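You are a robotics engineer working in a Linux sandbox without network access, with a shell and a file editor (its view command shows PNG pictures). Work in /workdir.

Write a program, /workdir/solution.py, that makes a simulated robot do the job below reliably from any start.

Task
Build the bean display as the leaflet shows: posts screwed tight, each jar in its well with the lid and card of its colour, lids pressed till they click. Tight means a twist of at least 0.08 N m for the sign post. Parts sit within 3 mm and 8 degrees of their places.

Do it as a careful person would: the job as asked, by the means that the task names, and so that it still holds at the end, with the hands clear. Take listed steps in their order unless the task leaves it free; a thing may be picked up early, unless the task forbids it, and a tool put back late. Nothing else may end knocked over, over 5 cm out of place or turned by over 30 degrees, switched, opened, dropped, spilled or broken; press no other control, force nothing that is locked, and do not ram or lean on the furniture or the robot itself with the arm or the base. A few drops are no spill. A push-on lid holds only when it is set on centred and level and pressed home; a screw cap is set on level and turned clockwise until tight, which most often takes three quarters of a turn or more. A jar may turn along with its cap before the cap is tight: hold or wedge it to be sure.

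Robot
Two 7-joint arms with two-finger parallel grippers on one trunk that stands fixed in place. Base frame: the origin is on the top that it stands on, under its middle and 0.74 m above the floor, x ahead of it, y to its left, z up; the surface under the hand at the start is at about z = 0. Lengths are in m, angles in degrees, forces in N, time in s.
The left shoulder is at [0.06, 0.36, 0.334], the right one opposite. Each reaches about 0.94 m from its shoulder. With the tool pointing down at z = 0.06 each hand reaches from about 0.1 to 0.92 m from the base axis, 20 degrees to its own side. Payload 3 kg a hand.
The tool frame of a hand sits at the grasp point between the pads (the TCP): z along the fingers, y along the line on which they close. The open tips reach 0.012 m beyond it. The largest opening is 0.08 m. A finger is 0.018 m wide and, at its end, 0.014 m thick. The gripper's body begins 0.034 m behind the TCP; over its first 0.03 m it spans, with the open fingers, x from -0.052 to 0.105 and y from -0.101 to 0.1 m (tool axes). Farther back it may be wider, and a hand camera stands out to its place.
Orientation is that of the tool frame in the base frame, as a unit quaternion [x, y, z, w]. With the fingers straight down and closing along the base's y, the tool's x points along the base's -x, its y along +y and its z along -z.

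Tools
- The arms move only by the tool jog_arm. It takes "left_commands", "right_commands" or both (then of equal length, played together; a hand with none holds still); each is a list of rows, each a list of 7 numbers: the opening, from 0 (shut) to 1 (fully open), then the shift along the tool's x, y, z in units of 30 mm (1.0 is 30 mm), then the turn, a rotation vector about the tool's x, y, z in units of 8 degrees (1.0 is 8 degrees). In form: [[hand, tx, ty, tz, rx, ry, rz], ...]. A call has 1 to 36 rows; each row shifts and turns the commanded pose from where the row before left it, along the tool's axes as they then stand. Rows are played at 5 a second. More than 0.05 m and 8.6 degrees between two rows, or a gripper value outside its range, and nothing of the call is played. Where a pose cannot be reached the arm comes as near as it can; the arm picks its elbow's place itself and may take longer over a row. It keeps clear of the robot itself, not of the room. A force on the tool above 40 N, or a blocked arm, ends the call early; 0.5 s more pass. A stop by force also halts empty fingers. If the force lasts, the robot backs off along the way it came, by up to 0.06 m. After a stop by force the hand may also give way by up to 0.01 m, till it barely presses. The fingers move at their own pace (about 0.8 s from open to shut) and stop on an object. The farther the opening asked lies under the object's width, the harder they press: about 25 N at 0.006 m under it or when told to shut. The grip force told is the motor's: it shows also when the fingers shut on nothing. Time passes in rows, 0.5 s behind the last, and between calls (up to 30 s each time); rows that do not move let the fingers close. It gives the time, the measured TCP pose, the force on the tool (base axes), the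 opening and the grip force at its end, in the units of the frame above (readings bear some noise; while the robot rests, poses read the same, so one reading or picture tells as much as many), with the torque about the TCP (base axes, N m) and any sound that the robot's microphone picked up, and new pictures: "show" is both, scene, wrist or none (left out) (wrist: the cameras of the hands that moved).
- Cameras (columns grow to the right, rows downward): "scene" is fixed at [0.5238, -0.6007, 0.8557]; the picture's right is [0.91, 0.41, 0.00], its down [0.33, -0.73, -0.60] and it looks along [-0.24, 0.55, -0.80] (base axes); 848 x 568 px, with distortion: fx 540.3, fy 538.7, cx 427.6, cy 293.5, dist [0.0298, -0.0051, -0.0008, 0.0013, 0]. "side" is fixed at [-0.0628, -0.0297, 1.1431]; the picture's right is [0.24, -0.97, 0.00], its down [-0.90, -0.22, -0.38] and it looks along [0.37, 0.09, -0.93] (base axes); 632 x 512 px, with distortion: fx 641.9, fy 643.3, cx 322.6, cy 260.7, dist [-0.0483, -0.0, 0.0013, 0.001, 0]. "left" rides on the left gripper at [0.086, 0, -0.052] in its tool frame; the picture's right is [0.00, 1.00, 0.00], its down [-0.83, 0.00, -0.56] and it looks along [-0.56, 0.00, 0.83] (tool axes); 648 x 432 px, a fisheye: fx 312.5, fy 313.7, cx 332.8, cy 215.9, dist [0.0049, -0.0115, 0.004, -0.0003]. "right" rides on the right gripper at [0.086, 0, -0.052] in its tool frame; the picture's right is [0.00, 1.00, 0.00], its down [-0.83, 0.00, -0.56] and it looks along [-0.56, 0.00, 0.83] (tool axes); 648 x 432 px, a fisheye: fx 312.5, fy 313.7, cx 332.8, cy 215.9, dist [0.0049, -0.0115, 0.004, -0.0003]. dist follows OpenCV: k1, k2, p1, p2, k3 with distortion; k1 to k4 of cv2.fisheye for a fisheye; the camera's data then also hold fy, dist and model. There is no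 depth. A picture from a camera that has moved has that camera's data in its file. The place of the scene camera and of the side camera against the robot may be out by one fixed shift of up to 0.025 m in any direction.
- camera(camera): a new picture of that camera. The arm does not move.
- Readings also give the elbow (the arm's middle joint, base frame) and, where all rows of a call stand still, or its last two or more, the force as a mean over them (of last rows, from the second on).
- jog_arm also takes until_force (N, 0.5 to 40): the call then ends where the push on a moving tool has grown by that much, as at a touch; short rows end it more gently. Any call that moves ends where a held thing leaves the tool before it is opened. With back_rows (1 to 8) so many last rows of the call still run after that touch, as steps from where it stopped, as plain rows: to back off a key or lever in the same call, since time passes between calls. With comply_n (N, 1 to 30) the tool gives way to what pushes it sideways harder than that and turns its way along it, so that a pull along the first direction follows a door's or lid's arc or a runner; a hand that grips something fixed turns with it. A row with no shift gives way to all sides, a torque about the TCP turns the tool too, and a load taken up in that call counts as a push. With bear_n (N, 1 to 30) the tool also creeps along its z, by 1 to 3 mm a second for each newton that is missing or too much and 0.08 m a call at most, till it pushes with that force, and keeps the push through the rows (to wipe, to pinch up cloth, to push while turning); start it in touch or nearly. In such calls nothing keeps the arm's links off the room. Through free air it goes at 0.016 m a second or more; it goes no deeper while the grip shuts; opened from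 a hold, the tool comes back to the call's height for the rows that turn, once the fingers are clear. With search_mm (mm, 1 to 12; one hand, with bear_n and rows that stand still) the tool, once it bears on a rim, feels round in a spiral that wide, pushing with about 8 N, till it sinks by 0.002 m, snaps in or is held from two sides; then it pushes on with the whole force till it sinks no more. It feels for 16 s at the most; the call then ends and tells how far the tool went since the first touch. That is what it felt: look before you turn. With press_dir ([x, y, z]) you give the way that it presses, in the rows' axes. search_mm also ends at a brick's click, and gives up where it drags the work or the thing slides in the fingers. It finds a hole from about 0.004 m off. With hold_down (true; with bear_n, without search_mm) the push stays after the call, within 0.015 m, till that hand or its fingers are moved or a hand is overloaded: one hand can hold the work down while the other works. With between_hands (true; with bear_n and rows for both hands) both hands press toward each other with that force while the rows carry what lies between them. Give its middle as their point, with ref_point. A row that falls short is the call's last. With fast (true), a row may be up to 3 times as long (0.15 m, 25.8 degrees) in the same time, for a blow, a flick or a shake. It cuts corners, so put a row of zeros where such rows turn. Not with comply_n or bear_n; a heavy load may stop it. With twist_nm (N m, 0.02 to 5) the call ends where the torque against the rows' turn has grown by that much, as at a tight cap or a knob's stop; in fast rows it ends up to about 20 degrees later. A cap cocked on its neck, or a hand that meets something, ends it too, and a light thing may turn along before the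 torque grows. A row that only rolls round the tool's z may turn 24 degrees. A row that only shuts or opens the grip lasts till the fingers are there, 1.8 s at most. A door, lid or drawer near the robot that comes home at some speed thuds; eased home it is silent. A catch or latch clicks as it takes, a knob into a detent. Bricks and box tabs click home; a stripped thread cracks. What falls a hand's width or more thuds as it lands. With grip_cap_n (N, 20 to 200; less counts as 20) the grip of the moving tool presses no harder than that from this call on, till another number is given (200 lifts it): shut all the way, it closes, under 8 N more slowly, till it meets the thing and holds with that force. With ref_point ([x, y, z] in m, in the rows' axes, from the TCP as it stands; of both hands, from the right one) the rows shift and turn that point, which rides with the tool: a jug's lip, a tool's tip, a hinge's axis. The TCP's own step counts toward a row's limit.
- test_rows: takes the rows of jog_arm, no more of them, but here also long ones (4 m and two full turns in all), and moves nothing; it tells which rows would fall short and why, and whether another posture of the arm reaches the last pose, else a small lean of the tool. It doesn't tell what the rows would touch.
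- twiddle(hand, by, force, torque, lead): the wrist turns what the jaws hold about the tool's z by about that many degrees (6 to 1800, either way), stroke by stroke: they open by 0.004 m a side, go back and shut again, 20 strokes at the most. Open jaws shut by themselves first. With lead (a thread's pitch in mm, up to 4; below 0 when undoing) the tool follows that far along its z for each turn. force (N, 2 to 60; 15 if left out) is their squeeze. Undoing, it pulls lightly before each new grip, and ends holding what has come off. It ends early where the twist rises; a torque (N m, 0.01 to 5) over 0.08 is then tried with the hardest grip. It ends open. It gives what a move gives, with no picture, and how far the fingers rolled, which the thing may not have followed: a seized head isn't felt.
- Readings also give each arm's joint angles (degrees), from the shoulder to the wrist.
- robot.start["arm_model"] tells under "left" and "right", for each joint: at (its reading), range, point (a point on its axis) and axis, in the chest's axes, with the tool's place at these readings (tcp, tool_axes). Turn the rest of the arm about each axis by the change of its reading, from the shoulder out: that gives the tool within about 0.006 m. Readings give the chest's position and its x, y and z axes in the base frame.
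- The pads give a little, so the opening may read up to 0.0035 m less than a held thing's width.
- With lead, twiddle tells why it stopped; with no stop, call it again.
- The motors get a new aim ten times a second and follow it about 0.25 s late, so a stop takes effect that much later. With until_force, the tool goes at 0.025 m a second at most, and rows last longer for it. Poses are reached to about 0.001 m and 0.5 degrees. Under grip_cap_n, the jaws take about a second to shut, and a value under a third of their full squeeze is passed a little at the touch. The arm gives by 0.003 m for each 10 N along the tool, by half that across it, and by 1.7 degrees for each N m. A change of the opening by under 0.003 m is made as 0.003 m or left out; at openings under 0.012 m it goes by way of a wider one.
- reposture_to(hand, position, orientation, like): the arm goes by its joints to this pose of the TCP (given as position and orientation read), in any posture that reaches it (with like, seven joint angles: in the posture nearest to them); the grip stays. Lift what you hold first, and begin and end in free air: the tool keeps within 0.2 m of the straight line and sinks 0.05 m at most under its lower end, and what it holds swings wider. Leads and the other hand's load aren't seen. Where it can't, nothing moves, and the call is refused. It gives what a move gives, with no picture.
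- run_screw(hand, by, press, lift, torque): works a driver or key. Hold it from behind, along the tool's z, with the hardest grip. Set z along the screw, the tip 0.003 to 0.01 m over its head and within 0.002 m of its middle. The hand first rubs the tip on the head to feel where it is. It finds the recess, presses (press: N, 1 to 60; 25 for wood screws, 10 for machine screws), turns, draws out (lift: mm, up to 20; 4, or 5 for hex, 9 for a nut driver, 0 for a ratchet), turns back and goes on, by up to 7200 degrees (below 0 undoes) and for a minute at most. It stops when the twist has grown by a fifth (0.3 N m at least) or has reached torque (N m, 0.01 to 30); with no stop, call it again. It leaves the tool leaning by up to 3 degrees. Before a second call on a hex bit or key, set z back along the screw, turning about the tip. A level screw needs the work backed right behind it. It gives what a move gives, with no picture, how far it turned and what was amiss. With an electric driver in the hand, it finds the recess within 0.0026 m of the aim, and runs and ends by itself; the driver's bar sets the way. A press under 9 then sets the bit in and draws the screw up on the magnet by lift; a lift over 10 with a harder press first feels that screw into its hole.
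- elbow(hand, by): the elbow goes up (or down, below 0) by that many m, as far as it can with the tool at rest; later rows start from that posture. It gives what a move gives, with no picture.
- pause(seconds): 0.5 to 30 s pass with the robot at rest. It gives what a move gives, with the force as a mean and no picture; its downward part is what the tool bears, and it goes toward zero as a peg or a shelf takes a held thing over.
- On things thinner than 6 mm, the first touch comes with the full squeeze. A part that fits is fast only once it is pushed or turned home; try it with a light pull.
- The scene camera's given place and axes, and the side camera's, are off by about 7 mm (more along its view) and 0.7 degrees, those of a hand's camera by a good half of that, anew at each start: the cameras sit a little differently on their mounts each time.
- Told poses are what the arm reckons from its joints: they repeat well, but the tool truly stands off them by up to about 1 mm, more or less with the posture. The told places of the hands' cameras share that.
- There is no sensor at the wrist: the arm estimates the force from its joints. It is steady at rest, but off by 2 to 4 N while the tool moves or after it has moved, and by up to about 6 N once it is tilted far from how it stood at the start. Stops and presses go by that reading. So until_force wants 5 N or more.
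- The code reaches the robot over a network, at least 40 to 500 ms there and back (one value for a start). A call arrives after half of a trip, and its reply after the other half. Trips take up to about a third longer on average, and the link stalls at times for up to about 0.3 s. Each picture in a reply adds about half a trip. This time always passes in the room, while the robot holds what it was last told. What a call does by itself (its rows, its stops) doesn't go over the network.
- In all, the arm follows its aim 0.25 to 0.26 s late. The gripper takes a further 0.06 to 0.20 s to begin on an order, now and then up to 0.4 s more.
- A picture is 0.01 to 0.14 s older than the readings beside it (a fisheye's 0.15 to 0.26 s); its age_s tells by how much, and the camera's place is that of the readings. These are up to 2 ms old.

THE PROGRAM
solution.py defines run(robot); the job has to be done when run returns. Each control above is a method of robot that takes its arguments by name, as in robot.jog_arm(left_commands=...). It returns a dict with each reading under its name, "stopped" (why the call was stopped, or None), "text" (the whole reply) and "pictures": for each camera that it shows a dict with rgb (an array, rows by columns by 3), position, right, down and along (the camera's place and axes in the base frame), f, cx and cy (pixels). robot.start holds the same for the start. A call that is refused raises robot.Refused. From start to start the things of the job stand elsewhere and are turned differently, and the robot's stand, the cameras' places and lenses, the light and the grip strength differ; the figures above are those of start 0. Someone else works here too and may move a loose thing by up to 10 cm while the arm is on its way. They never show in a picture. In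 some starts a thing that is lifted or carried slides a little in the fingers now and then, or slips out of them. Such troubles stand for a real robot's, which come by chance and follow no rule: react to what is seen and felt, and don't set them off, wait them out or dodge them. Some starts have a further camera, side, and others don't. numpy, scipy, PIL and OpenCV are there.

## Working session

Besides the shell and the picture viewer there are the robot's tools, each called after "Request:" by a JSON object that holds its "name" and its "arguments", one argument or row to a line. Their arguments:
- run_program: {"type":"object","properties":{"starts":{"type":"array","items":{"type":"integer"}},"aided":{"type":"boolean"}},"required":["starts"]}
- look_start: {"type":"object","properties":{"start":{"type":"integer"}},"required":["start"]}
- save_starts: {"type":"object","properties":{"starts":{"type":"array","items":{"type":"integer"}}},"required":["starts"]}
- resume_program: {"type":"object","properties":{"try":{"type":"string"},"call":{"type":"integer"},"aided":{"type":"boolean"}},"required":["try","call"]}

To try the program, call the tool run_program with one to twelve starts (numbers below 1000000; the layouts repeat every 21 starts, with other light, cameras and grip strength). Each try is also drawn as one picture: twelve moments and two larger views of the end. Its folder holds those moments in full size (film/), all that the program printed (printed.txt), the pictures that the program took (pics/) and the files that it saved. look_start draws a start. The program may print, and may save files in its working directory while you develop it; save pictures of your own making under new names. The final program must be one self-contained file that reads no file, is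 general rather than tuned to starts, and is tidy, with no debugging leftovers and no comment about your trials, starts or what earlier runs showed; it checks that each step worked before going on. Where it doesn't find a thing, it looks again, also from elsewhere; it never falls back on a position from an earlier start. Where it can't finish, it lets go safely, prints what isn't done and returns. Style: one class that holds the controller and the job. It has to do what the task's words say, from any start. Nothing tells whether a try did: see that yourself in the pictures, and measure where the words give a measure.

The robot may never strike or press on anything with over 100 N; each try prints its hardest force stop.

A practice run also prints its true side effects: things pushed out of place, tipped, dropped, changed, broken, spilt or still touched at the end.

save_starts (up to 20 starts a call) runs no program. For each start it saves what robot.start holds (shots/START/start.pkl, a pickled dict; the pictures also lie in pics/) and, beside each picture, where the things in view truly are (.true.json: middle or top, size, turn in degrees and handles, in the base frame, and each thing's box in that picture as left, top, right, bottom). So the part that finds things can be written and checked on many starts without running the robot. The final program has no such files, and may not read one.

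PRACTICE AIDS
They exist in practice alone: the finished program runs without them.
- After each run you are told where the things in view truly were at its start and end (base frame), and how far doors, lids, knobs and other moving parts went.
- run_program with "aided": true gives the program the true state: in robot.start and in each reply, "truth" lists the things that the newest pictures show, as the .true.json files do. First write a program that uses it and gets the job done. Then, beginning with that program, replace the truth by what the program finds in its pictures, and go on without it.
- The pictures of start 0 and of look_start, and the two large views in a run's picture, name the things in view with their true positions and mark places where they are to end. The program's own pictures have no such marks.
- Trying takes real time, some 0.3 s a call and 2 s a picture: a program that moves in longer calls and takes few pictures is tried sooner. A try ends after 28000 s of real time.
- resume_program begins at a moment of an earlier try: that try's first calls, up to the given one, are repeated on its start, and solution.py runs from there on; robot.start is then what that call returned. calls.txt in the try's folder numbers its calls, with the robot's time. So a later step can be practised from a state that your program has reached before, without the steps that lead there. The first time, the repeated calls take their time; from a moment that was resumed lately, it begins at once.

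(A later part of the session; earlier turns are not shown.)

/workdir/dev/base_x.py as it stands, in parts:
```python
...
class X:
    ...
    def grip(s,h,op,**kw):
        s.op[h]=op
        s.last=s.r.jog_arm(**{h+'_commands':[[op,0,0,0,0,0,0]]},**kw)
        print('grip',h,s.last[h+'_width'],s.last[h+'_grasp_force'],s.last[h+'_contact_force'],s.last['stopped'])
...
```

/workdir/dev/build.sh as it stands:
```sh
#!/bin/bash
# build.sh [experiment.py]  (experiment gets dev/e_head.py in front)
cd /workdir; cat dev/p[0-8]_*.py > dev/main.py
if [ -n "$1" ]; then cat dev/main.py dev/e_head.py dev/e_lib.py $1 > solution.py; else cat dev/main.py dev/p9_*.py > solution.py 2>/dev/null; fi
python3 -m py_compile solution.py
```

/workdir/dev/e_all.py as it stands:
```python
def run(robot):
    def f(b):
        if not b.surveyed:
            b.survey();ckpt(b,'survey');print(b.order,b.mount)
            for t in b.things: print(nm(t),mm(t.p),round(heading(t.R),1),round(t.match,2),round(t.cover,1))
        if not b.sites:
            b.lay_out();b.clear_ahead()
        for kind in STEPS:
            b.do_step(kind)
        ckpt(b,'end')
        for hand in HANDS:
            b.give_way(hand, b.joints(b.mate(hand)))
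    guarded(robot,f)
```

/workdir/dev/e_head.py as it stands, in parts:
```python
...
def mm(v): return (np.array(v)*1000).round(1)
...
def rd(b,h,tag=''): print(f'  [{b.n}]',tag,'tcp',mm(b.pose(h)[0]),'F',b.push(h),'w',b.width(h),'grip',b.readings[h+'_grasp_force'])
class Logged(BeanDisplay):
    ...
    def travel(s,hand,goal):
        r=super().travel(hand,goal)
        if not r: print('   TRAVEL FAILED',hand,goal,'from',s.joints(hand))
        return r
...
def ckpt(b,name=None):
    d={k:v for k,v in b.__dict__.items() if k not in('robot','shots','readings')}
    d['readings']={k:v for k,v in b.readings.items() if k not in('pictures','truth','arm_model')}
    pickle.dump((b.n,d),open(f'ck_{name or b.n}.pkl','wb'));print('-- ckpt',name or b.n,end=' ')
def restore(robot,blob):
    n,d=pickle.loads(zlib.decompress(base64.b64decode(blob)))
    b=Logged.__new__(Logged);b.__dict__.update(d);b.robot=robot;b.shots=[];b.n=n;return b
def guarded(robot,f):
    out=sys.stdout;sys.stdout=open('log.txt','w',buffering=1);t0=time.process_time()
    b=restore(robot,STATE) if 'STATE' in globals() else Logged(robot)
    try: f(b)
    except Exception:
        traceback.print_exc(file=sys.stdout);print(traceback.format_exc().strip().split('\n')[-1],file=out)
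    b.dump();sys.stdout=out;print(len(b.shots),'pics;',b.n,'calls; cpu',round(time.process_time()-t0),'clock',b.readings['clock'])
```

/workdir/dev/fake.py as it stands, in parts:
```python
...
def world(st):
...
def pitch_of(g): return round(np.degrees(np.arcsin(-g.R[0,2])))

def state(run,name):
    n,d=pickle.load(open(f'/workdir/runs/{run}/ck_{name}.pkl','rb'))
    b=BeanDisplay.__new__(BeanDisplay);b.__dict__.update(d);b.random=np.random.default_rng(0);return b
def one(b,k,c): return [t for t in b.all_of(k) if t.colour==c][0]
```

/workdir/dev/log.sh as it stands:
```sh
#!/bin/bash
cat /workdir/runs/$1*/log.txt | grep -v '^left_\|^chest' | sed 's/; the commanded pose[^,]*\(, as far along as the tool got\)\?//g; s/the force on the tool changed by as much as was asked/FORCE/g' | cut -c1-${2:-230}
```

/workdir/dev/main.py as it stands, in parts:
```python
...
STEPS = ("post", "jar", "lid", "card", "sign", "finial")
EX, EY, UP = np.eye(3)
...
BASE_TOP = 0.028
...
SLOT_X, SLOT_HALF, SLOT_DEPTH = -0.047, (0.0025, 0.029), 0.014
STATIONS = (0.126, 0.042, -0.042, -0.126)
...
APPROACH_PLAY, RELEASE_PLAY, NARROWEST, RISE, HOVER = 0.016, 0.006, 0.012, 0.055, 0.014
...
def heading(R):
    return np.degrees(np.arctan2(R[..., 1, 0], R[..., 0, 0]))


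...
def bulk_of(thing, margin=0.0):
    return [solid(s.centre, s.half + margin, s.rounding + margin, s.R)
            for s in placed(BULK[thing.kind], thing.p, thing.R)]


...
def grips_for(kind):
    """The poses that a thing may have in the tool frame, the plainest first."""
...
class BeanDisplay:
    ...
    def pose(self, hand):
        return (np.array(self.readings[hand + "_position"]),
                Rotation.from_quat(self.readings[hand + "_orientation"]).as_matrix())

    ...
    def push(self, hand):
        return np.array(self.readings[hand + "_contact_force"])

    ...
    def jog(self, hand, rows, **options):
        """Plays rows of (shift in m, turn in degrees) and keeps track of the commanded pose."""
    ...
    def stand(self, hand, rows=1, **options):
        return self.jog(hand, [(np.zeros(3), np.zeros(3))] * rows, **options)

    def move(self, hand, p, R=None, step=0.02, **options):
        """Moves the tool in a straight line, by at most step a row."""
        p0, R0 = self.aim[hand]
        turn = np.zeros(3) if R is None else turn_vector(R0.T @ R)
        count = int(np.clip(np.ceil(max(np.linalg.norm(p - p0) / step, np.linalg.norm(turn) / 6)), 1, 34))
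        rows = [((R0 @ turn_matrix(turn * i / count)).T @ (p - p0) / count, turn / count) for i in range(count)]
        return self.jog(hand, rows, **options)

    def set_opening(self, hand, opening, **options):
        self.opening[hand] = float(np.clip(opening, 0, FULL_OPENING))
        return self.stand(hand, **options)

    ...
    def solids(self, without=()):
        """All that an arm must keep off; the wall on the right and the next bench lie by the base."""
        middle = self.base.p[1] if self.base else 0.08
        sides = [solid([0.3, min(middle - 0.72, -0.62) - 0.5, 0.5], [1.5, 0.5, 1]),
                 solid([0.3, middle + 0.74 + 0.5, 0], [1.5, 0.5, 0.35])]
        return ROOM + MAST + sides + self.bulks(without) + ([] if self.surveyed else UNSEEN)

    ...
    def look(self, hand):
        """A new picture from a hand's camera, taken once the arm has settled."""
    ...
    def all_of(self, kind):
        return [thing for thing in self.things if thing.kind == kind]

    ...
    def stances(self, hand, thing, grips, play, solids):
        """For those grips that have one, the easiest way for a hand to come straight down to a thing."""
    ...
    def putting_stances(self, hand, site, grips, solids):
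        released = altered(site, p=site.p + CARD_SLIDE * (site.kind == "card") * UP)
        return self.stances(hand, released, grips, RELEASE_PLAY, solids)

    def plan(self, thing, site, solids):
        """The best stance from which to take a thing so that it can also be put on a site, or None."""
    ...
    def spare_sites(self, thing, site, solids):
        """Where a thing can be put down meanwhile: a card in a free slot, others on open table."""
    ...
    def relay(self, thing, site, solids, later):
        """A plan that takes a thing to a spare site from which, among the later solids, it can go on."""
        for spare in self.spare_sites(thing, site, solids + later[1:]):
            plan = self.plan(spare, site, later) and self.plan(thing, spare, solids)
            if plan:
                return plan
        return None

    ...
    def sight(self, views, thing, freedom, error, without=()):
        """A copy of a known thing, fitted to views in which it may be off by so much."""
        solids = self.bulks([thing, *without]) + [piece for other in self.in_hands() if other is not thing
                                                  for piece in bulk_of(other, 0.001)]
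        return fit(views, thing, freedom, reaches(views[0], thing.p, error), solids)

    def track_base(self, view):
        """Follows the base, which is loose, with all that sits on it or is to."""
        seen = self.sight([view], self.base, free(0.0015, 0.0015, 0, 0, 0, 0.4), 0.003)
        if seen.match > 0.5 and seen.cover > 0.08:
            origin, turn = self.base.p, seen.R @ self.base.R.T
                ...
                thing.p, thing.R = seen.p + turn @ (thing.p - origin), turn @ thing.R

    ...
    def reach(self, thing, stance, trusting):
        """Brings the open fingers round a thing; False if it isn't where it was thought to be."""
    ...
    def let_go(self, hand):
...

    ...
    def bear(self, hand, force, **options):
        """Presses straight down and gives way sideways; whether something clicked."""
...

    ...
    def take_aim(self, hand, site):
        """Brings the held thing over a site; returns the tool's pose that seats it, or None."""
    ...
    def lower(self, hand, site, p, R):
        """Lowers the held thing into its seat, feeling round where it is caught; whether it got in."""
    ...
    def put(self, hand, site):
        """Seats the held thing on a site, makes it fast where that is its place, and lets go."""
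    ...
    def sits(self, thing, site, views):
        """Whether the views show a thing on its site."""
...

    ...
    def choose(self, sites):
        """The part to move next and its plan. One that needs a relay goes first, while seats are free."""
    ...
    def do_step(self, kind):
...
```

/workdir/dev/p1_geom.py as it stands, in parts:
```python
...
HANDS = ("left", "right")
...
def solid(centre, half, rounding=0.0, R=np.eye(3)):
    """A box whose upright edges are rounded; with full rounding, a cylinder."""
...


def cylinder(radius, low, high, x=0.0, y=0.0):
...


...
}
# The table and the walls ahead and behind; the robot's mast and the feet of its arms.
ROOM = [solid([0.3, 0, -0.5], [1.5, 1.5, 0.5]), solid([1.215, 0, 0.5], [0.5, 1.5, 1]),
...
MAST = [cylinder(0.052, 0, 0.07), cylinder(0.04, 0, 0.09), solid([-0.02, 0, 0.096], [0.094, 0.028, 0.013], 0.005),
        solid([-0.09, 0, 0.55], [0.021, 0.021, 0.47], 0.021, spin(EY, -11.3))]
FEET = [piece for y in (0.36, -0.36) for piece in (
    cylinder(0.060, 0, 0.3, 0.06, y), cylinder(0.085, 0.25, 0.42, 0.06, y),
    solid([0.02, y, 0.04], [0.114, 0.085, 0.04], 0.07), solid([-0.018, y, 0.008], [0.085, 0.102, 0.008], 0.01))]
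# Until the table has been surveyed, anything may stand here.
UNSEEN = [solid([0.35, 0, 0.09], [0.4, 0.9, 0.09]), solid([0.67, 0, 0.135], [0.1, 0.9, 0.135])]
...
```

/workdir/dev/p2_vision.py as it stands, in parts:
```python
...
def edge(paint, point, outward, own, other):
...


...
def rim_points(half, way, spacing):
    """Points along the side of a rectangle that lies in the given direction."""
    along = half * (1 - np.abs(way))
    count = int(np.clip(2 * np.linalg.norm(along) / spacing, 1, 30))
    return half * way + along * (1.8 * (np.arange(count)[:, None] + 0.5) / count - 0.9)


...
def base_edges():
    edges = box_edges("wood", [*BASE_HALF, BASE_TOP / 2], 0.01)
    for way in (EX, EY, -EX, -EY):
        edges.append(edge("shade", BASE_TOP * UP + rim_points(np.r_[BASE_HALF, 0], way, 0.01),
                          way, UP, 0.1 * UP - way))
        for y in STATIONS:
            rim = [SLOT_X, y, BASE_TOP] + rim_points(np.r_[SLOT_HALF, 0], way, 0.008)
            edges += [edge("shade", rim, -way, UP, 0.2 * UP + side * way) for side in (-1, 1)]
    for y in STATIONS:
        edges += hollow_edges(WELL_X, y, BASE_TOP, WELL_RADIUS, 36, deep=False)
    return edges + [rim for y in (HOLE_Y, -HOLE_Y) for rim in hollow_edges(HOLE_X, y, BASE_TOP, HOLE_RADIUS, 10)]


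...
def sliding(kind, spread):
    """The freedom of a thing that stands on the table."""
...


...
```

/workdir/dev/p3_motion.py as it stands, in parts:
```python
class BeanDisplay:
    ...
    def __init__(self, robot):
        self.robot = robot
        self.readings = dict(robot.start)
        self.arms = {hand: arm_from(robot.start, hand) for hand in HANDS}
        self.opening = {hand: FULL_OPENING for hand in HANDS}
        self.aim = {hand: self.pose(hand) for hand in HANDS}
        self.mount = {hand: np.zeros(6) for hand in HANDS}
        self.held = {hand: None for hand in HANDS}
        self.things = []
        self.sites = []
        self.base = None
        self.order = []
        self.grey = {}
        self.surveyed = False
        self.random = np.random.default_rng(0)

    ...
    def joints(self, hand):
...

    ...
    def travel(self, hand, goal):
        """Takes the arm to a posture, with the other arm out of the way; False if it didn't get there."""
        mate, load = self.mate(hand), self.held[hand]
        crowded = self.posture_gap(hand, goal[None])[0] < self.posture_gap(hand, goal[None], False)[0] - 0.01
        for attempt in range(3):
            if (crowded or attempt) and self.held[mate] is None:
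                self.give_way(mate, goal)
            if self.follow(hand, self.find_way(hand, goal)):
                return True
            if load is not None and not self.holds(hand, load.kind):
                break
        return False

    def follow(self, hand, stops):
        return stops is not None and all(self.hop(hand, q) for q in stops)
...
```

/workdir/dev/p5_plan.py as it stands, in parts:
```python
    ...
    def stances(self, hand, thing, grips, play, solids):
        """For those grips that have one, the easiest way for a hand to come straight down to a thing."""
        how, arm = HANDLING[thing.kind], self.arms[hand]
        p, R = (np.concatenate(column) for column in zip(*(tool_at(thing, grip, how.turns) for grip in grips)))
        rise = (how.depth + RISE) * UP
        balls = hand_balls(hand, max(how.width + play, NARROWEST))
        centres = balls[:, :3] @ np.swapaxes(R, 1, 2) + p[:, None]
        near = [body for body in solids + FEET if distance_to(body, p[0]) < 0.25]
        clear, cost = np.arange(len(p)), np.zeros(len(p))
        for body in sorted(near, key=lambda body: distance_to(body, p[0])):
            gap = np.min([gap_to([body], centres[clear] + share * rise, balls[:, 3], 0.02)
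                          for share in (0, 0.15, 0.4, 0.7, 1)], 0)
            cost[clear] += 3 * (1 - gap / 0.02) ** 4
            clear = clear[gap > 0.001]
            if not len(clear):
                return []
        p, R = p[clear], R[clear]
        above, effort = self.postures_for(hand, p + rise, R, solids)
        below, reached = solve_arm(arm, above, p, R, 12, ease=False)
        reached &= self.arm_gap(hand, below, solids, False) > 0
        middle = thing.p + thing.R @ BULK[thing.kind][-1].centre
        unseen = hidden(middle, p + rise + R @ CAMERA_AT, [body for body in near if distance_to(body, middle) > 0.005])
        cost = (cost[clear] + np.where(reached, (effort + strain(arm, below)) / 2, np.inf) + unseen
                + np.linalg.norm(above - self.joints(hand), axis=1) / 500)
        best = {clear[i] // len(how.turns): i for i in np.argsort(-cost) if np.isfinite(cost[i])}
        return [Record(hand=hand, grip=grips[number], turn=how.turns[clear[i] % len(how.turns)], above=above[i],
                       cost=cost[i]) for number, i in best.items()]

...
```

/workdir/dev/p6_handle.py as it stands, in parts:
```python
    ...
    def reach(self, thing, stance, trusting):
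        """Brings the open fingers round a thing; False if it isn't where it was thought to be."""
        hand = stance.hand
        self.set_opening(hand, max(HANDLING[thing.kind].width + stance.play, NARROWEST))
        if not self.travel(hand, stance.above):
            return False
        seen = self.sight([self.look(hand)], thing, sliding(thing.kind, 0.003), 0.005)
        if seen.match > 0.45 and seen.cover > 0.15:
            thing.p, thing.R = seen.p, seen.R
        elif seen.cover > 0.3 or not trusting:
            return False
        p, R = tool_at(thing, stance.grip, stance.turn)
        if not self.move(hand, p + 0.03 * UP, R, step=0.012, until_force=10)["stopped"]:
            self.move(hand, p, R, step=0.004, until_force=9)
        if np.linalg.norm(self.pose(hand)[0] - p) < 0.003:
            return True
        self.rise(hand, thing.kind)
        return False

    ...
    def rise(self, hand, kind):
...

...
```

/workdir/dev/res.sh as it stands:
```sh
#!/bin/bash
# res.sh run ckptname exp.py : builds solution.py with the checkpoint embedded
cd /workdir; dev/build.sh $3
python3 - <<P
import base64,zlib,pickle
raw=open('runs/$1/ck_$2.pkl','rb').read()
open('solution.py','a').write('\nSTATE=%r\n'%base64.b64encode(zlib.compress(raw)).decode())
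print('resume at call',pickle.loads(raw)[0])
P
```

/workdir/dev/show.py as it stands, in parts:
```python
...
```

```bash
cd /workdir/dev
python3 - <<'EOF'
s=open('p1_geom.py').read()
old=s[s.index("FEET = ["):s.index("# Until the table")]
new='''FEET = [piece for y in (0.36, -0.36) for piece in (
    cylinder(0.107, 0, 0.152, 0.06, y), cylinder(0.076, 0, 0.3, 0.06, y), cylinder(0.092, 0.2, 0.42, 0.06, y),
    solid([-0.018, y, 0.02], [0.085, 0.102, 0.02], 0.01))]
'''
s=s.replace(old,new).replace("# The table and the walls ahead and behind; the robot's mast and the feet of its arms.","# The table and the walls ahead and behind; the robot's mast, and the berth that it gives its arms' feet.")
open('p1_geom.py','w').write(s)
s=open('p3_motion.py').read()
s=s.replace("        self.sites = []\n","        self.sites = []\n        self.balked = {hand: [] for hand in HANDS}\n")
open('p3_motion.py','w').write(s)
s=open('p5_plan.py').read()
s=s.replace("""                + np.linalg.norm(above - self.joints(hand), axis=1) / 500)
""","""                + np.linalg.norm(above - self.joints(hand), axis=1) / 500
                + sum(6 * np.exp(-((above - tried) ** 2).sum(1) / 40 ** 2) for tried in self.balked[hand]))
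""")
open('p5_plan.py','w').write(s)
s=open('p6_handle.py').read()
s=s.replace("""        if not self.travel(hand, stance.above):
            return False
        seen""","""        if not self.travel(hand, stance.above):
            self.balked[hand].append(stance.above)
            return False
        seen""")
s=s.replace("""            return True
        self.rise(hand, thing.kind)
        return False

    def take(""","""            return True
        self.balked[hand].append(stance.above)
        self.rise(hand, thing.kind)
        return False

    def take(""")
open('p6_handle.py','w').write(s)
s=open('e_head.py').read()
s=s.replace("b=Logged.__new__(Logged);b.__dict__.update(d);b.robot=robot","b=Logged.__new__(Logged);b.balked={h:[] for h in HANDS};b.__dict__.update(d);b.robot=robot")
open('e_head.py','w').write(s)
EOF
./res.sh 016_start20 128 dev/e_all.py
```

```text
resume at call 128
```

Request:
{"name": "resume_program", "arguments": {
  "try": "016_start20",
  "call": 128
}}

```text
start 20: the program ran to its end; ended at 825 s after 184 calls; force stops 0; side effects: none; picture: runs/020_start20/film.png
truly, at the start (base frame, m): house blend jar middle [0.113, 0.159, 0.031], turned 83.0 degrees; house blend card middle [0.25, -0.345, 0.028], turned -96.0 degrees; highland coffee jar middle [0.306, 0.513, 0.031], turned -30.0 degrees; highland coffee card middle [0.258, -0.265, 0.028], turned -96.0 degrees; filter coffee jar middle [0.183, 0.292, 0.031], turned -20.0 degrees; filter coffee card middle [0.306, -0.35, 0.028], turned -96.0 degrees; valley coffee jar middle [0.263, 0.42, 0.031], turned 37.0 degrees; valley coffee card middle [0.314, -0.271, 0.028], turned -96.0 degrees; brass finial middle [0.405, 0.183, 0.013],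 turned -33.0 degrees; brass finial middle [0.427, -0.077, 0.013], turned -3.0 degrees; header sign middle [0.358, 0.03, 0.023], turned -90.0 degrees; jar lid middle [0.035, -0.202, 0.008], turned 139.0 degrees; jar lid middle [0.433, 0.089, 0.008], turned -132.0 degrees; jar lid middle [0.564, -0.309, 0.008], turned 176.0 degrees; jar lid middle [0.397, -0.234, 0.008], turned 130.0 degrees; sign post middle [0.377, 0.334, 0.09], turned -111.0 degrees
truly, at the end (base frame, m): house blend jar middle [0.258, 0.156, 0.045], turned 37.0 degrees; house blend card middle [0.25, -0.344, 0.028], turned -96.0 degrees; highland coffee jar middle [0.259, 0.071, 0.045], turned -105.0 degrees; highland coffee card middle [0.207, 0.071, 0.037], turned 89.0 degrees; filter coffee jar middle [0.258, -0.012, 0.045], turned 70.0 degrees; filter coffee card middle [0.207, -0.012, 0.044], turned 90.0 degrees; valley coffee jar middle [0.257, -0.096, 0.045], turned 156.0 degrees; valley coffee card middle [0.206, -0.097, 0.037], turned -90.0 degrees; brass finial middle [0.405, 0.183, 0.013], turned -33.0 degrees; brass finial middle [0.427, -0.077, 0.013], turned -3.0 degrees; header sign middle [0.358, 0.03, 0.023], turned -90.0 degrees; jar lid middle [0.258, 0.156, 0.074], turned -13.0 degrees; jar lid middle [0.259, 0.071, 0.074], turned -101.0 degrees; jar lid middle [0.258, -0.012, 0.074], turned -140.0 degrees; jar lid middle [0.257, -0.096, 0.074], turned -140.0 degrees; sign post middle [0.297, -0.136, 0.1], turned -111.0 degrees
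RuntimeError: no way was found to seat each card
27 pics; 312 calls; cpu 26 clock 824.5
```

```bash
cd /workdir/dev; ./log.sh 020 200
```

```text
-- ckpt 128 == yellow jar [263.4 418.3   0. ] -> [258.7 -98.6  14.2] right pitch -15 grip [ 0.  0. 43.] cost 3.3 t=424 cpu=2
      #0 reach yellow jar m0.91 c1.00 d[-0.3  1.3  0. ] r[0. 0. 0.]
      #1 track_base base m0.83 c0.28 d[-1.2  0.9  0. ] r[0.   0.   0.14]
      #1 sight_load yellow jar m1.00 c1.00 d[0.  0.  0.4] r[ 0.24 -0.04 -0.01]
      #1 sight_load yellow jar m1.00 c1.00 d[-0.  -0.   0.1] r[ 0.65 -0.16 -0.01]
   [148] jog_arm right stopped in row 13 (right hand): FORCE [258.1 -96.6  56.8] [ 0.2 -0.6  1.6]
   [148] lower True off [ 0.2  0.8 -0.1] F [ 0.2 -0.6  1.6] w 0.0504
      #2 track_base base m0.96 c0.27 d[0.3 0.5 0. ] r[0.   0.   0.08]
      #2 sits yellow jar m1.00 c1.00 d[-0.5  0.7  0.3] r[-0.1   0.26  0.  ]
   sits True
-- ckpt 151 == blue jar [183.  292.4   0. ] -> [258.3 -13.2  14.2] right pitch -30 grip [-0. -0. 43.] cost 4.0 t=470 cpu=3
      #3 reach blue jar m0.99 c1.00 d[0.6 0.2 0. ] r[0. 0. 0.]
      #4 track_base base m0.91 c0.15 d[0.6 0.4 0. ] r[ 0.    0.   -0.08]
      #4 sight_load blue jar m0.95 c1.00 d[ 0.1  0.2 -0.1] r[ 0.19 -0.1  -0.01]
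      #4 sight_load blue jar m0.96 c1.00 d[ 0.1  0.3 -0.1] r[ 0.29 -0.16 -0.  ]
   [168] jog_arm right stopped in row 13 (right hand): FORCE [259.  -12.5  56.8] [1.9 0.8 0.1]
   [168] lower True off [ 0.2  0.4 -0.3] F [1.9 0.8 0.1] w 0.0501
      #5 track_base base m0.87 c0.16 d[-0.4 -0.4  0. ] r[0.  0.  0.2]
      #5 sits blue jar m0.98 c1.00 d[ 0.3  0.7 -0.2] r[-0.02  0.22 -0.  ]
   sits True
-- ckpt 171 == blue lid [ 563.7 -309.2    0. ] -> [258.7 -13.1  66.2] right pitch 0 grip [ 0.   0.  14.5] cost 3.7 t=509 cpu=8
      #6 reach blue lid m0.88 c1.00 d[ 0.4 -0.3  0. ] r[0. 0. 0.]
      #7 track_base base m0.90 c0.20 d[-0.3 -0.1  0. ] r[ 0.    0.   -0.06]
      #7 sight_load blue lid m0.78 c0.88 d[-0.8 -0.5  0.4] r[ 0.37 -0.35  0.  ]
      #7 sight_load blue lid m0.76 c0.86 d[-0.7 -0.5  0.4] r[ 0.47 -0.45  0.  ]
      #7 centred blue jar m0.93 c1.00 d[0.5 0.5 0. ] r[0. 0. 0.]
   [186] jog_arm right stopped in row 10 (right hand): FORCE [260.4 -11.6  82. ] [-0.1  0.2  3.6]
   [186] lower True off [0.9 0.7 2.2] F [-0.1  0.2  3.6] w 0.0513
   [187] heard snap
   [187] bear 30 {'comply_n': 2} True went [-0.9 -0.2 -5.1] F [-1.4 -0.7 30. ]
   [189] SHORT right by [ -1.3  -2.1 -10.9] [-0.56  0.14  0.04] at [258.2 -13.9 131. ] q [  55.7   -1.2    4.6  156.1   -0.3   25.8 -165.2] | ["right joints allow a turn about the tool's z of: [280.0,
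      #8 track_base base m0.95 c0.33 d[-0.1 -0.1  0. ] r[ 0.    0.   -0.03]
      #8 sits blue lid m0.98 c1.00 d[ 0.6  1.  -0.4] r[ 0.42 -0.79  0.  ]
   sits True
-- ckpt 190 == green lid [433.4  89.1   0. ] -> [258.2  70.6  66.2] right pitch 0 grip [ 0.   0.  14.5] cost 4.0 t=550 cpu=12
      #9 reach green lid m0.95 c1.00 d[0.4 0.7 0. ] r[0. 0. 0.]
      #10 track_base base m0.90 c0.29 d[1. 1. 0.] r[ 0.    0.   -0.08]
      #10 sight_load green lid m0.82 c0.84 d[-0.2  0.1  0.6] r[-0.37  0.6   0.  ]
      #10 sight_load green lid m0.83 c0.84 d[-0.7 -0.1  0.9] r[-0.62  1.04  0.01]
      #10 centred green jar m0.72 c1.00 d[-0. -2.  0.] r[ 0.  0. -0.]
   [204] jog_arm right stopped in row 10 (right hand): FORCE [259.5  69.8  81.4] [ 1.  -0.8  3. ]
   [204] lower True off [0.2 0.3 2.2] F [ 1.  -0.8  3. ] w 0.0516
   [205] heard snap
   [205] bear 30 {'comply_n': 2} True went [ 0.9  0.8 -4.2] F [-0.2 -1.  28.2]
   [207] SHORT right by [ -1.8  -3.3 -12.1] [-0.67  0.29 -0.  ] at [258.6  67.3 130.1] q [ 66.3   8.2  -1.2 143.4  -0.3  28.   35.4] | ["right joints allow a turn about the tool's z of: [90.0, -250.0]
      #11 track_base base m0.91 c0.27 d[0.1 0.2 0. ] r[0.   0.   0.03]
      #11 sits green lid m0.93 c0.96 d[ 0.6 -0.2 -0.1] r[-0.34  0.8  -0.  ]
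   sits True
-- ckpt 208 == yellow lid [ 397.4 -234.8    0. ] -> [259.3 -96.2  66.2] right pitch 15 grip [-0.  -0.  16.4] cost 4.3 t=592 cpu=15
      #12 reach yellow lid m0.96 c1.00 d[-0.   0.7  0. ] r[0. 0. 0.]
      #13 track_base base m0.88 c0.24 d[-0.7  0.1  0. ] r[ 0.    0.   -0.04]
      #13 sight_load yellow lid m0.81 c0.86 d[-0.2  1.1 -0. ] r[-0.09 -0.01  0.  ]
      #13 sight_load yellow lid m0.84 c0.86 d[-0.1  1.8 -0.9] r[ 1.23 -0.01  0.  ]
      #13 centred yellow jar m1.00 c1.00 d[-0.4 -1.2  0. ] r[0. 0. 0.]
   [222] jog_arm right stopped in row 10 (right hand): FORCE [258.1 -97.   84. ] [0.9 0.6 1.7]
   [222] lower True off [-0.1  0.9  1.1] F [0.9 0.6 1.7] w 0.0513
   [223] heard snap
   [223] bear 30 {'comply_n': 2} True went [ 0.   0.8 -1.7] F [ 0.9 -1.7 31.1]
   [225] SHORT right by [-0.3 -3.3 -9.2] [-0.08  0.56 -0.07] at [257.8 -99.5 138.1] q [ 59.9  -8.9  -4.7 160.8 -13.8  41.1 -23. ] | ["right joints allow a turn about the tool's z of: [140.0, -190.0]"]
      #14 track_base base m0.94 c0.41 d[0.1 0.9 0. ] r[ 0.    0.   -0.02]
      #14 sits yellow lid m0.79 c1.00 d[-0.5  0.  -0.7] r[-0.09 -0.36 -0.  ]
   sits True
-- ckpt 226 == red lid [  35.2 -202.2    0. ] -> [258.7 156.8  66.2] left pitch -15 grip [ 0.   0.  16.4] cost 7.4 t=629 cpu=17
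      #15 reach red lid m0.93 c1.00 d[-0.1 -0.8  0. ] r[0. 0. 0.]
      #16 track_base base m0.78 c0.15 d[-0.3  0.2  0. ] r[ 0.    0.   -0.04]
      #16 sight_load red lid m0.46 c0.80 d[-0.7  0.4  0.3] r[ 0.09  0.01 -0.  ]
      #16 sight_load red lid m0.45 c0.80 d[-0.8  1.  -0.4] r[-0.44 -0.14 -0.01]
      #16 centred red jar m0.00 c1.00 d[0. 0. 0.] r[ 0.  0. -0.]
   [245] jog_arm left stopped in row 6 (left hand): FORCE [259.5 155.5  89.6] [-0.8  1.3  0. ]
       {'clock': 683.4, 'the left tool went since the first touch': [-0.0006, 0.0006, -0.0034]}
   [246] bear 8 {'search_mm': 3} False went [-0.5  0.8 -6.2] F [ 0.6 -2.4  9. ]
   [246] lower True off [-0.2 -0.3  1. ] F [ 0.6 -2.4  9. ] w 0.0513
   [247] heard snap
   [247] bear 30 {'comply_n': 2} True went [ 0.  -1.2 -3.1] F [ 0.1  2.  28.7]
   [249] SHORT left by [-2.3  2.7 -9.2] [ 0.1  -0.06 -0.08] at [256.7 157.8 136.1] q [  53.6  -15.3   -5.7  167.7  -12.9   42.1 -195.8] | ["left joints allow a turn about the tool's z of: [10.0, -360.
      #17 track_base base m0.88 c0.17 d[-0.3  0.   0. ] r[ 0.    0.   -0.23]
      #17 sits red lid m0.93 c1.00 d[-0.5 -1.3 -1.1] r[-0.29 -0.08  0.  ]
   sits True
-- ckpt 250 == blue card [ 306.3 -350.9    5. ] -> [206.8 -10.7  14.2] left pitch 15 grip [ 0. 18. 44.] cost 6.0 t=693 cpu=21
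      #18 reach blue card m0.95 c1.00 d[-0.9  0.8  0. ] r[0.  0.  0.1]
      #19 track_base base m0.79 c0.15 d[0.7 0.  0. ] r[ 0.  0. -0.]
      #19 sight_load blue card m0.98 c0.85 d[0.1 0.4 0.5] r[0.24 0.12 0.06]
      #19 sight_load blue card m0.98 c0.85 d[0.1 0.5 0.8] r[-0.11  0.12  0.05]
   [269] jog_arm left stopped in row 5 (left hand): FORCE [206.8 -29.4  71.4] [0.3 0.6 1.3]
   [270] jog_arm left stopped in row 12 (left hand): it sank and bears again, or is held from two sides [207.9 -27.8  65.8] [-0.9  0.1 -0.1]
       {'clock': 742.9, 'the left tool went since the first touch': [0.0009, 0.002, -0.0051]}
   [270] bear 8 {'search_mm': 3} False went [ 1.1  1.6 -5.6] F [-0.9  0.1 -0.1]
   [271] lower True off [0.7 1.1 8.2] F [-0.8  0.2 -0.4] w 0.0033
      #20 track_base base m0.90 c0.25 d[-1.   0.3  0. ] r[ 0.    0.   -0.04]
      #20 sits blue card m0.96 c1.00 d[ 0.5 -1.3  0.9] r[ 0.53 -0.4   0.36]
   sits True
-- ckpt 274 == yellow card [ 314.4 -271.     5. ] -> [206.  -94.4  14.2] left pitch 0 grip [  0. -18.  49.] cost 5.8 t=749 cpu=24
      #21 reach yellow card m1.00 c1.00 d[-0.5 -1.2  0. ] r[ 0.    0.   -0.03]
      #22 track_base base m0.86 c0.12 d[ 0.4 -1.2  0. ] r[ 0.    0.   -0.04]
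      #22 sight_load yellow card m0.91 c0.52 d[0.3 0.1 0. ] r[0.06 0.04 0.01]
      #22 sight_load yellow card m0.93 c0.52 d[0.3 1.1 0.6] r[1.35 0.04 0.01]
   [288] jog_arm left stopped in row 5 (left hand): FORCE [206.3 -77.6  76.9] [ 0.6  1.  -0.6]
   [289] jog_arm left stopped in row 12 (left hand): it sank and bears again, or is held from two sides [205.9 -79.   62.8] [ 0.  -0.1  0.8]
       {'clock': 780.5, 'the left tool went since the first touch': [-0.0007, -0.001, -0.014]}
   [289] bear 8 {'search_mm': 3} False went [ -0.4  -1.4 -14.1] F [ 0.  -0.1  0.8]
   [290] lower True off [-0.3 -1.5  7.1] F [ 0.6  0.5 -0.1] w 0.003
      #23 track_base base m0.91 c0.18 d[ 0.1 -1.9  0. ] r[ 0.    0.   -0.04]
      #23 sits yellow card m1.00 c1.00 d[-0.2  0.3  0.7] r[-0.1  -0.11  0.12]
   sits True
-- ckpt 293 == green card [ 258.8 -265.1    5. ] -> [207.7  70.5  14.2] left pitch 0 grip [ 0. 18. 49.] cost 6.4 t=787 cpu=26
      #24 reach green card m0.93 c1.00 d[-1.2 -0.4  0. ] r[ 0.    0.   -0.08]
      #25 track_base base m1.00 c0.14 d[-0.1 -0.7  0. ] r[0.   0.   0.01]
      #25 sight_load green card m1.00 c0.83 d[ 0.5 -0.4  0.4] r[-0.14 -0.02 -0.04]
      #25 sight_load green card m1.00 c0.83 d[ 0.5 -0.2  1.9] r[-1.07  0.05 -0.01]
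   [309] lower True off [ 0.2 -0.1  6.7] F [ 0.8  0.8 -0.6] w 0.003
      #26 track_base base m0.89 c0.24 d[-0.1 -0.   0. ] r[ 0.    0.   -0.01]
      #26 sits green card m0.96 c1.00 d[-0.2  0.3  1.1] r[-0.14  0.58 -0.5 ]
   sits True
Traceback (most recent call last):
  File "solution.py", line 1550, in guarded
    try: f(b)
         ~^^^
  File "solution.py", line 1563, in f
    b.do_step(kind)
    ~~~~~~~~~^^^^^^
  File "solution.py", line 1455, in do_step
    raise RuntimeError(f"no way was found to seat each {kind}")
RuntimeError: no way was found to seat each card
```

```bash
cd /workdir/dev; python3 show.py 020_start20 19 20 23 26
```

```text
(no output)
```

View /workdir/dev/out/a.png

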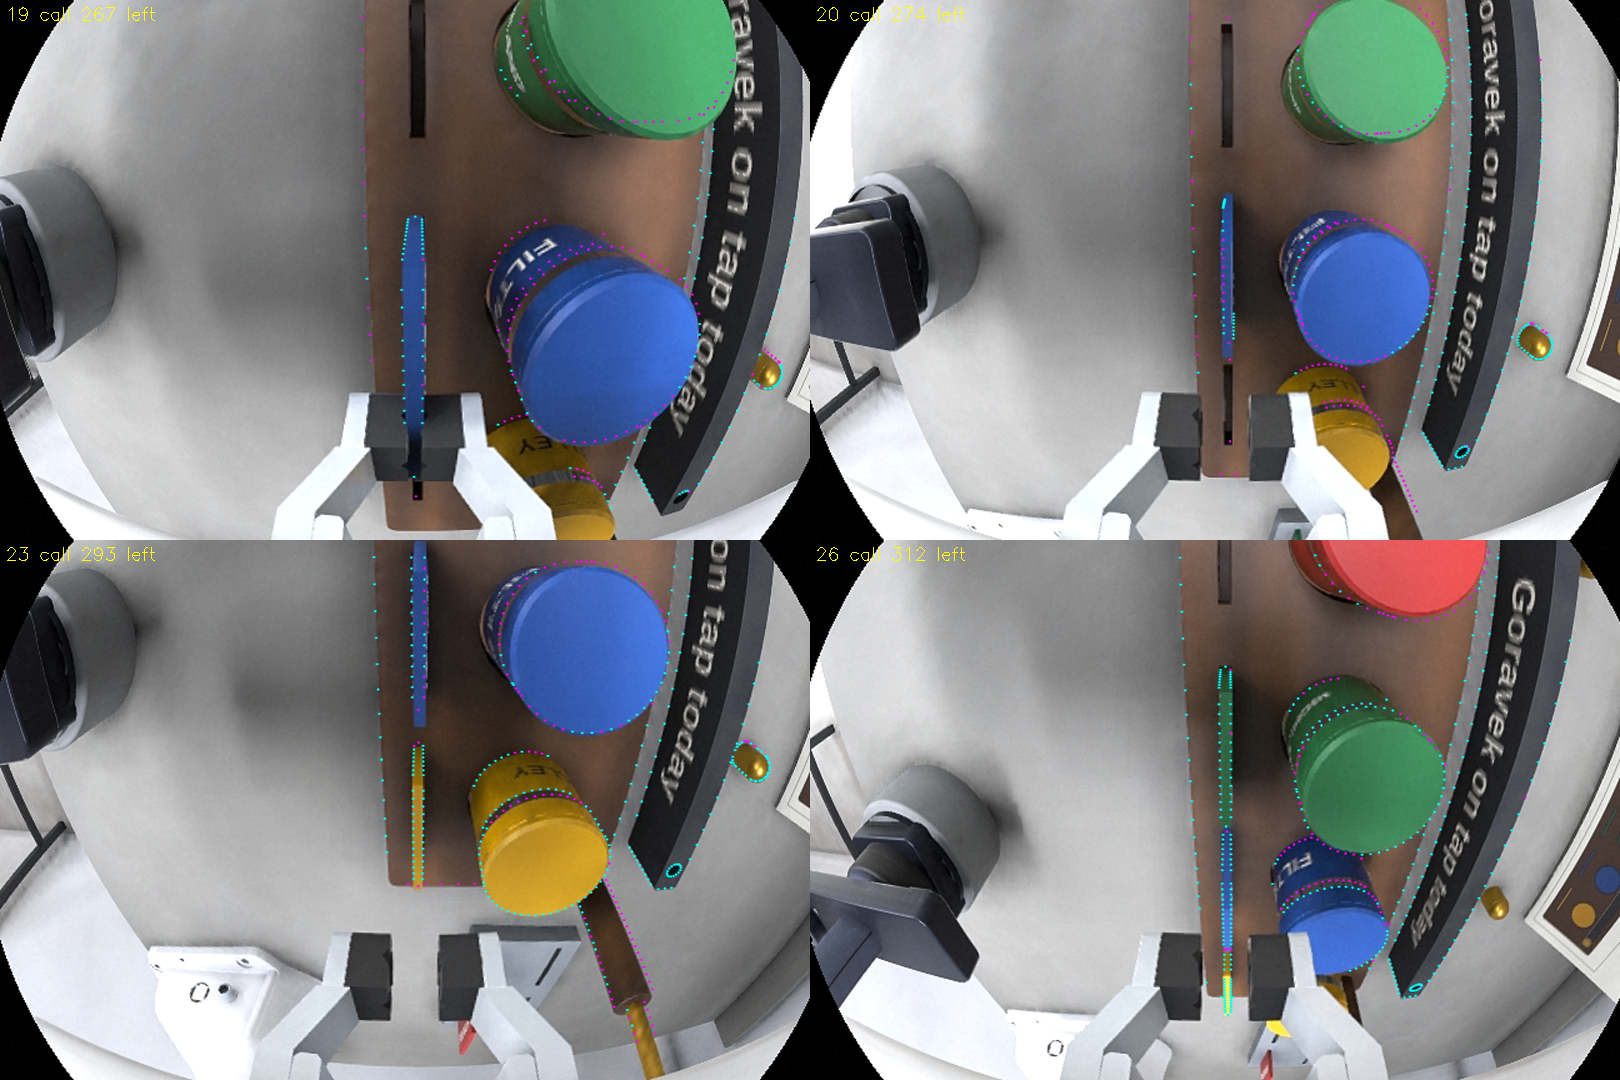

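```bash
cd /workdir/dev; cat > t.py <<'EOF'
from fake import *
b=state('020_start20','250')
t=one(b,'card','red');site=[s for s in b.sites if s.kind=='card' and s.colour=='red'][0]
G=grips_for('card');S=b.solids([t])
def show(L): return [(-pitch_of(s.grip),round((-s.grip.R.T@s.grip.p)[1]*1000),round((-s.grip.R.T@s.grip.p)[2]*1000),s.turn,round(s.cost,1)) for s in L]
for h in HANDS:
    print(h,'take',show(b.stances(h,t,G,APPROACH_PLAY,S+bulk_of(t))))
    print(h,'put',show(b.putting_stances(h,site,G,S)))
for sp in b.spare_sites(t,site,S): print(sp.p,bool(b.plan(sp,site,S)),bool(b.plan(t,sp,S)))
print(b.relay(t,site,S,S))
EOF
python3 t.py 2>&1 | sed 's/np.int64//g; s/np.float64//g' | cut -c1-1500
```

```text
left take []
left put [(52, 10, 49, (180), (6.4)), (42, 10, 44, (180), (5.8)), (15, 18, 44, (180), (5.2)), (-15, -18, 44, (0), (5.1)), (-42, -10, 49, (0), (4.8)), (-42, -18, 49, (0), (4.8)), (15, 18, 49, (180), (4.5)), (-15, -18, 49, (0), (4.4)), (42, 10, 49, (180), (4.4)), (30, 10, 49, (180), (4.2)), (42, 18, 49, (180), (4.1)), (-30, -10, 49, (0), (3.9)), (30, 18, 44, (180), (3.2)), (-30, -18, 44, (0), (2.9)), (30, 18, 49, (180), (2.6)), (-30, -18, 49, (0), (2.2))]
right take []
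right put [(52, 10, 49, (180), (8.5)), (42, 10, 44, (180), (7.4)), (-42, -18, 49, (0), (6.7)), (-42, -10, 49, (0), (6.7)), (42, 10, 49, (180), (5.9)), (42, 18, 49, (180), (5.7)), (30, 10, 49, (180), (5.1)), (-30, -10, 49, (0), (4.4)), (30, 18, 44, (180), (4.3)), (0, 18, 49, (180), (4.2)), (15, 18, 44, (180), (3.9)), (0, -18, 49, (0), (3.8)), (-30, -18, 44, (0), (3.6)), (30, 18, 49, (180), (3.6)), (-15, -18, 44, (0), (3.4)), (15, 18, 49, (180), (3.2)), (-30, -18, 49, (0), (2.9)), (-15, -18, 49, (0), (2.7))]
[0.21 0.07 0.01] True False
[ 0.21 -0.01  0.01] True False
[ 0.21 -0.09  0.01] True False
None
```

```bash
cd /workdir/dev; cat > t.py <<'EOF'
from fake import *
for st in range(21):
    b,T=world(st);o=[]
    for t in b.things:
        if t.kind in('base','leaflet'): continue
        d=min(np.hypot(t.p[0]-.06,abs(t.p[1])-.36),9);m=np.hypot(*t.p[:2])
        if t.kind=='rack': o.append(f"RACK{(t.p[:2]*1000).round()}y{heading(t.R):.0f}")
        elif t.kind=='card':
            n=t.R[:,0];e=min(np.hypot(q[0]-.06,abs(q[1])-.36) for q in (t.p+.103*n,t.p-.103*n));em=min(np.hypot(*q[:2]) for q in (t.p+.103*n,t.p-.103*n))
            if e<.125: o.append(f'card e{e*1000:.0f}')
            if em<.08: o.append(f'card m{em*1000:.0f}')
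        elif d<.19: o.append(f'{t.kind} f{d*1000:.0f}')
        elif m<.15: o.append(f'{t.kind} m{(t.p[:2]*1000).round()}')
    print(st,(b.base.p[:2]*1000).round(),'sign',(b.all_of('sign')[0].p[:2]*1000).round(),round(heading(b.all_of('sign')[0].R)),*o,sep=' | ')
EOF
python3 t.py
```

```text
0 | [255.  30.] | sign | [368.  29.] | -3 | jar f144 | finial f175 | lid f126 | RACK[ 346. -258.]y9
1 | [ 255. -120.] | sign | [ 355. -104.] | 1 | jar m[ 90. 108.] | finial f170 | finial m[86. 21.] | lid f187 | RACK[ 355. -415.]y0
2 | [ 255. -170.] | sign | [ 368. -161.] | -1 | jar m[ 63. 108.] | lid f187 | RACK[ 316. -459.]y15
3 | [ 205. -120.] | sign | [ 314. -123.] | -1 | jar f157 | jar f152 | jar m[ 8. 99.] | finial m[ 94. -82.] | lid f137 | RACK[ 320. -462.]y-6
4 | [ 255. -170.] | sign | [ 358. -178.] | 1 | jar m[106.  63.] | jar f157 | RACK[ 307. -482.]y0
5 | [ 255. -170.] | sign | [ 354. -162.] | -1 | finial m[  93. -103.] | lid f145 | RACK[ 356. -451.]y-1
6 | [ 255. -170.] | sign | [ 355. -147.] | 0 | jar f167 | finial m[147.  29.] | lid f130 | RACK[ 323. -463.]y-5
7 | [ 255. -170.] | sign | [ 357. -169.] | 3 | jar f167 | finial f132 | lid f184 | RACK[ 420. -478.]y-15
8 | [255. -20.] | sign | [354.   3.] | -1 | jar f152 | jar f185 | lid f164 | RACK[ 376. -357.]y5
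9 | [205. -20.] | sign | [318.  -2.] | 7 | jar f159 | card e113 | jar m[11. 98.] | card e123 | jar f154 | finial f168 | RACK[ 302. -352.]y-2
10 | [255. -70.] | sign | [369. -72.] | -6 | jar f177 | jar m[102.  95.] | lid f154 | lid f138 | RACK[ 334. -360.]y0
11 | [255. 130.] | sign | [348. 112.] | 1 | jar f154 | finial f162 | RACK[ 310. -204.]y-7
12 | [ 255. -170.] | sign | [ 375. -192.] | 0 | jar f151 | finial m[78. 48.] | lid f162 | lid f171 | RACK[ 357. -495.]y27
13 | [255. -20.] | sign | [387. -34.] | -1 | jar m[ 89. -38.] | jar f173 | finial f179 | lid f167 | RACK[ 338. -319.]y0
14 | [255. -70.] | sign | [379. -91.] | 1 | card e113 | jar f188 | RACK[ 286. -458.]y3
15 | [255. 130.] | sign | [349. 128.] | -1 | jar f154 | RACK[ 346. -154.]y-3
16 | [ 255. -170.] | sign | [ 358. -170.] | 0 | jar f151 | jar m[  93. -111.] | jar m[87. 53.] | RACK[ 378. -464.]y1
17 | [255. -20.] | sign | [367. -10.] | 4 | card e98 | jar m[131.  71.] | jar f187 | lid f143 | RACK[ 288. -310.]y2
18 | [255. -70.] | sign | [358. -70.] | 0 | jar f186 | lid m[ 94. -81.] | RACK[ 357. -415.]y-2
19 | [255.  30.] | sign | [351.  48.] | 0 | finial f171 | lid f144 | RACK[ 348. -289.]y5
20 | [255.  30.] | sign | [358.  30.] | 0 | card e91 | jar f141 | lid f160 | RACK[ 282. -308.]y-6
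```

```bash
cd /workdir/dev
python3 - <<'EOF'
s=open('p2_vision.py').read()
s=s.replace("count = int(np.clip(2 * np.linalg.norm(along) / spacing, 1, 30))","count = int(np.clip(2 * np.linalg.norm(along) / spacing, 3, 30))")
s=s.replace("return half * way + along * (1.8 * (np.arange(count)[:, None] + 0.5) / count - 0.9)","return half * way + along * (1.7 * (np.arange(count)[:, None] + 0.5) / count - 0.85)")
s=s.replace("""        for y in STATIONS:
            rim = [SLOT_X, y, BASE_TOP] + rim_points(np.r_[SLOT_HALF, 0], way, 0.008)
            edges += [edge("shade", rim, -way, UP, 0.2 * UP + side * way) for side in (-1, 1)]
""","""        edges += [edge("shade", [SLOT_X, y, BASE_TOP] + rim_points(np.r_[SLOT_HALF, 0], way, 0.008), -way, UP, -UP)
                  for y in STATIONS]
""")
open('p2_vision.py','w').write(s)
EOF
cat > e1.py <<'EOF'
def run(robot):
    def f(b):
        site=[s for s in b.sites if s.kind=='lid' and not s.done][0]
        t,pl=b.choose([site]);h=pl.hand
        b.take(t,pl,False);aim=b.take_aim(h,site);b.lower(h,site,*aim);rd(b,h,'lowered')
        b.bear(h,30);rd(b,h,'bore')
        b.stand(h,3);rd(b,h,'stood')
        for i in range(4):
            b.jog(h,[(.003*UP@b.pose(h)[1],np.zeros(3))]);rd(b,h,'up3')
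            if b.push(h)[2]<4: break
        b.aim[h]=b.pose(h);b.let_go(h);t.p,t.R,t.host=site.p,site.R,site.host;site.done,site.thing=True,t
        ckpt(b,'lids')
        site=[s for s in b.sites if s.kind=='card' and s.colour=='blue'][0]
        t,pl=b.choose([site]);h=pl.hand
        b.reach(t,pl,False);b.set_opening(h,0,rows=2);rd(b,h,'shut')
        p,R=b.aim[h]
        b.move(h,p+.03*t.R[:,0],step=.004,until_force=8);rd(b,h,'dragged')
        d=b.pose(h)[0]-p
        for u in b.all_of('card')+b.all_of('rack'): u.p=u.p+d*[1,1,0]
        tcp,axes=b.pose(h);t.grip=Record(p=(t.p-tcp)@axes*[1,0,1],R=pl.grip.R);b.held[h],t.sunk=t,0.
        b.rise(h,'card')
        v=b.look(h)
        for u in b.all_of('card'):
            if u is not t: b.sight([v],u,sliding('card',.003),.005)
        b.put(h,site);v=b.look(h);b.track_base(v);b.sits(t,site,[v])
        b.set_opening(h,0);p,R=b.aim[h]
        top=site.p+.046*UP;tip=.012*abs(R[2,2])+.009*abs(R[2,0])
        corner=R@[.009*np.sign(-R[2,0])*(abs(R[2,0])>.1),0,.012]
        goal=top-corner
        b.move(h,goal+.016*UP,step=.012,until_force=8);b.move(h,goal-.002*UP,step=.002,until_force=6);rd(b,h,'pressed');print(mm(b.pose(h)[0]-goal))
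        b.look(h);b.rise(h,'card');site.done,site.thing=True,t
        ckpt(b,'blue')
        for kind in STEPS[3:5]:
            b.do_step(kind)
        ckpt(b,'sign')
    guarded(robot,f)
EOF
./res.sh 020_start20 226 dev/e1.py
```

```text
resume at call 226
```

Request:
{"name": "resume_program", "arguments": {
  "try": "020_start20",
  "call": 226
}}

```text
start 20: the program ran to its end; ended at 899 s after 135 calls; force stops 0; side effects: none; picture: runs/021_start20/film.png
truly, at the start (base frame, m): house blend jar middle [0.113, 0.159, 0.031], turned 83.0 degrees; house blend card middle [0.25, -0.345, 0.028], turned -96.0 degrees; highland coffee jar middle [0.306, 0.513, 0.031], turned -30.0 degrees; highland coffee card middle [0.258, -0.265, 0.028], turned -96.0 degrees; filter coffee jar middle [0.183, 0.292, 0.031], turned -20.0 degrees; filter coffee card middle [0.306, -0.35, 0.028], turned -96.0 degrees; valley coffee jar middle [0.263, 0.42, 0.031], turned 37.0 degrees; valley coffee card middle [0.314, -0.271, 0.028], turned -96.0 degrees; brass finial middle [0.405, 0.183, 0.013], turned -33.0 degrees; brass finial middle [0.427, -0.077, 0.013], turned -3.0 degrees; header sign middle [0.358, 0.03, 0.023], turned -90.0 degrees; jar lid middle [0.035, -0.202, 0.008], turned 139.0 degrees; jar lid middle [0.433, 0.089, 0.008], turned -132.0 degrees; jar lid middle [0.564, -0.309, 0.008], turned 176.0 degrees; jar lid middle [0.397, -0.234, 0.008], turned 130.0 degrees; sign post middle [0.377, 0.334, 0.09], turned -111.0 degrees
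truly, at the end (base frame, m): house blend jar middle [0.26, 0.154, 0.045], turned 36.0 degrees; house blend card middle [0.208, 0.155, 0.037], turned 90.0 degrees; highland coffee jar middle [0.259, 0.07, 0.045], turned -105.0 degrees; highland coffee card middle [0.208, 0.071, 0.037], turned -90.0 degrees; filter coffee jar middle [0.259, -0.012, 0.045], turned 70.0 degrees; filter coffee card middle [0.208, -0.013, 0.037], turned 90.0 degrees; valley coffee jar middle [0.258, -0.097, 0.045], turned 156.0 degrees; valley coffee card middle [0.207, -0.097, 0.037], turned -90.0 degrees; brass finial middle [0.405, 0.183, 0.013], turned -33.0 degrees; brass finial middle [0.427, -0.077, 0.013], turned -3.0 degrees; header sign middle [0.298, 0.028, 0.146], turned -90.0 degrees; jar lid middle [0.26, 0.154, 0.074], turned -12.0 degrees; jar lid middle [0.259, 0.07, 0.074], turned -101.0 degrees; jar lid middle [0.259, -0.012, 0.074], turned -140.0 degrees; jar lid middle [0.258, -0.097, 0.074], turned -140.0 degrees; sign post middle [0.298, -0.137, 0.1], turned -111.0 degrees
20 pics; 361 calls; cpu 9 clock 899.2
```

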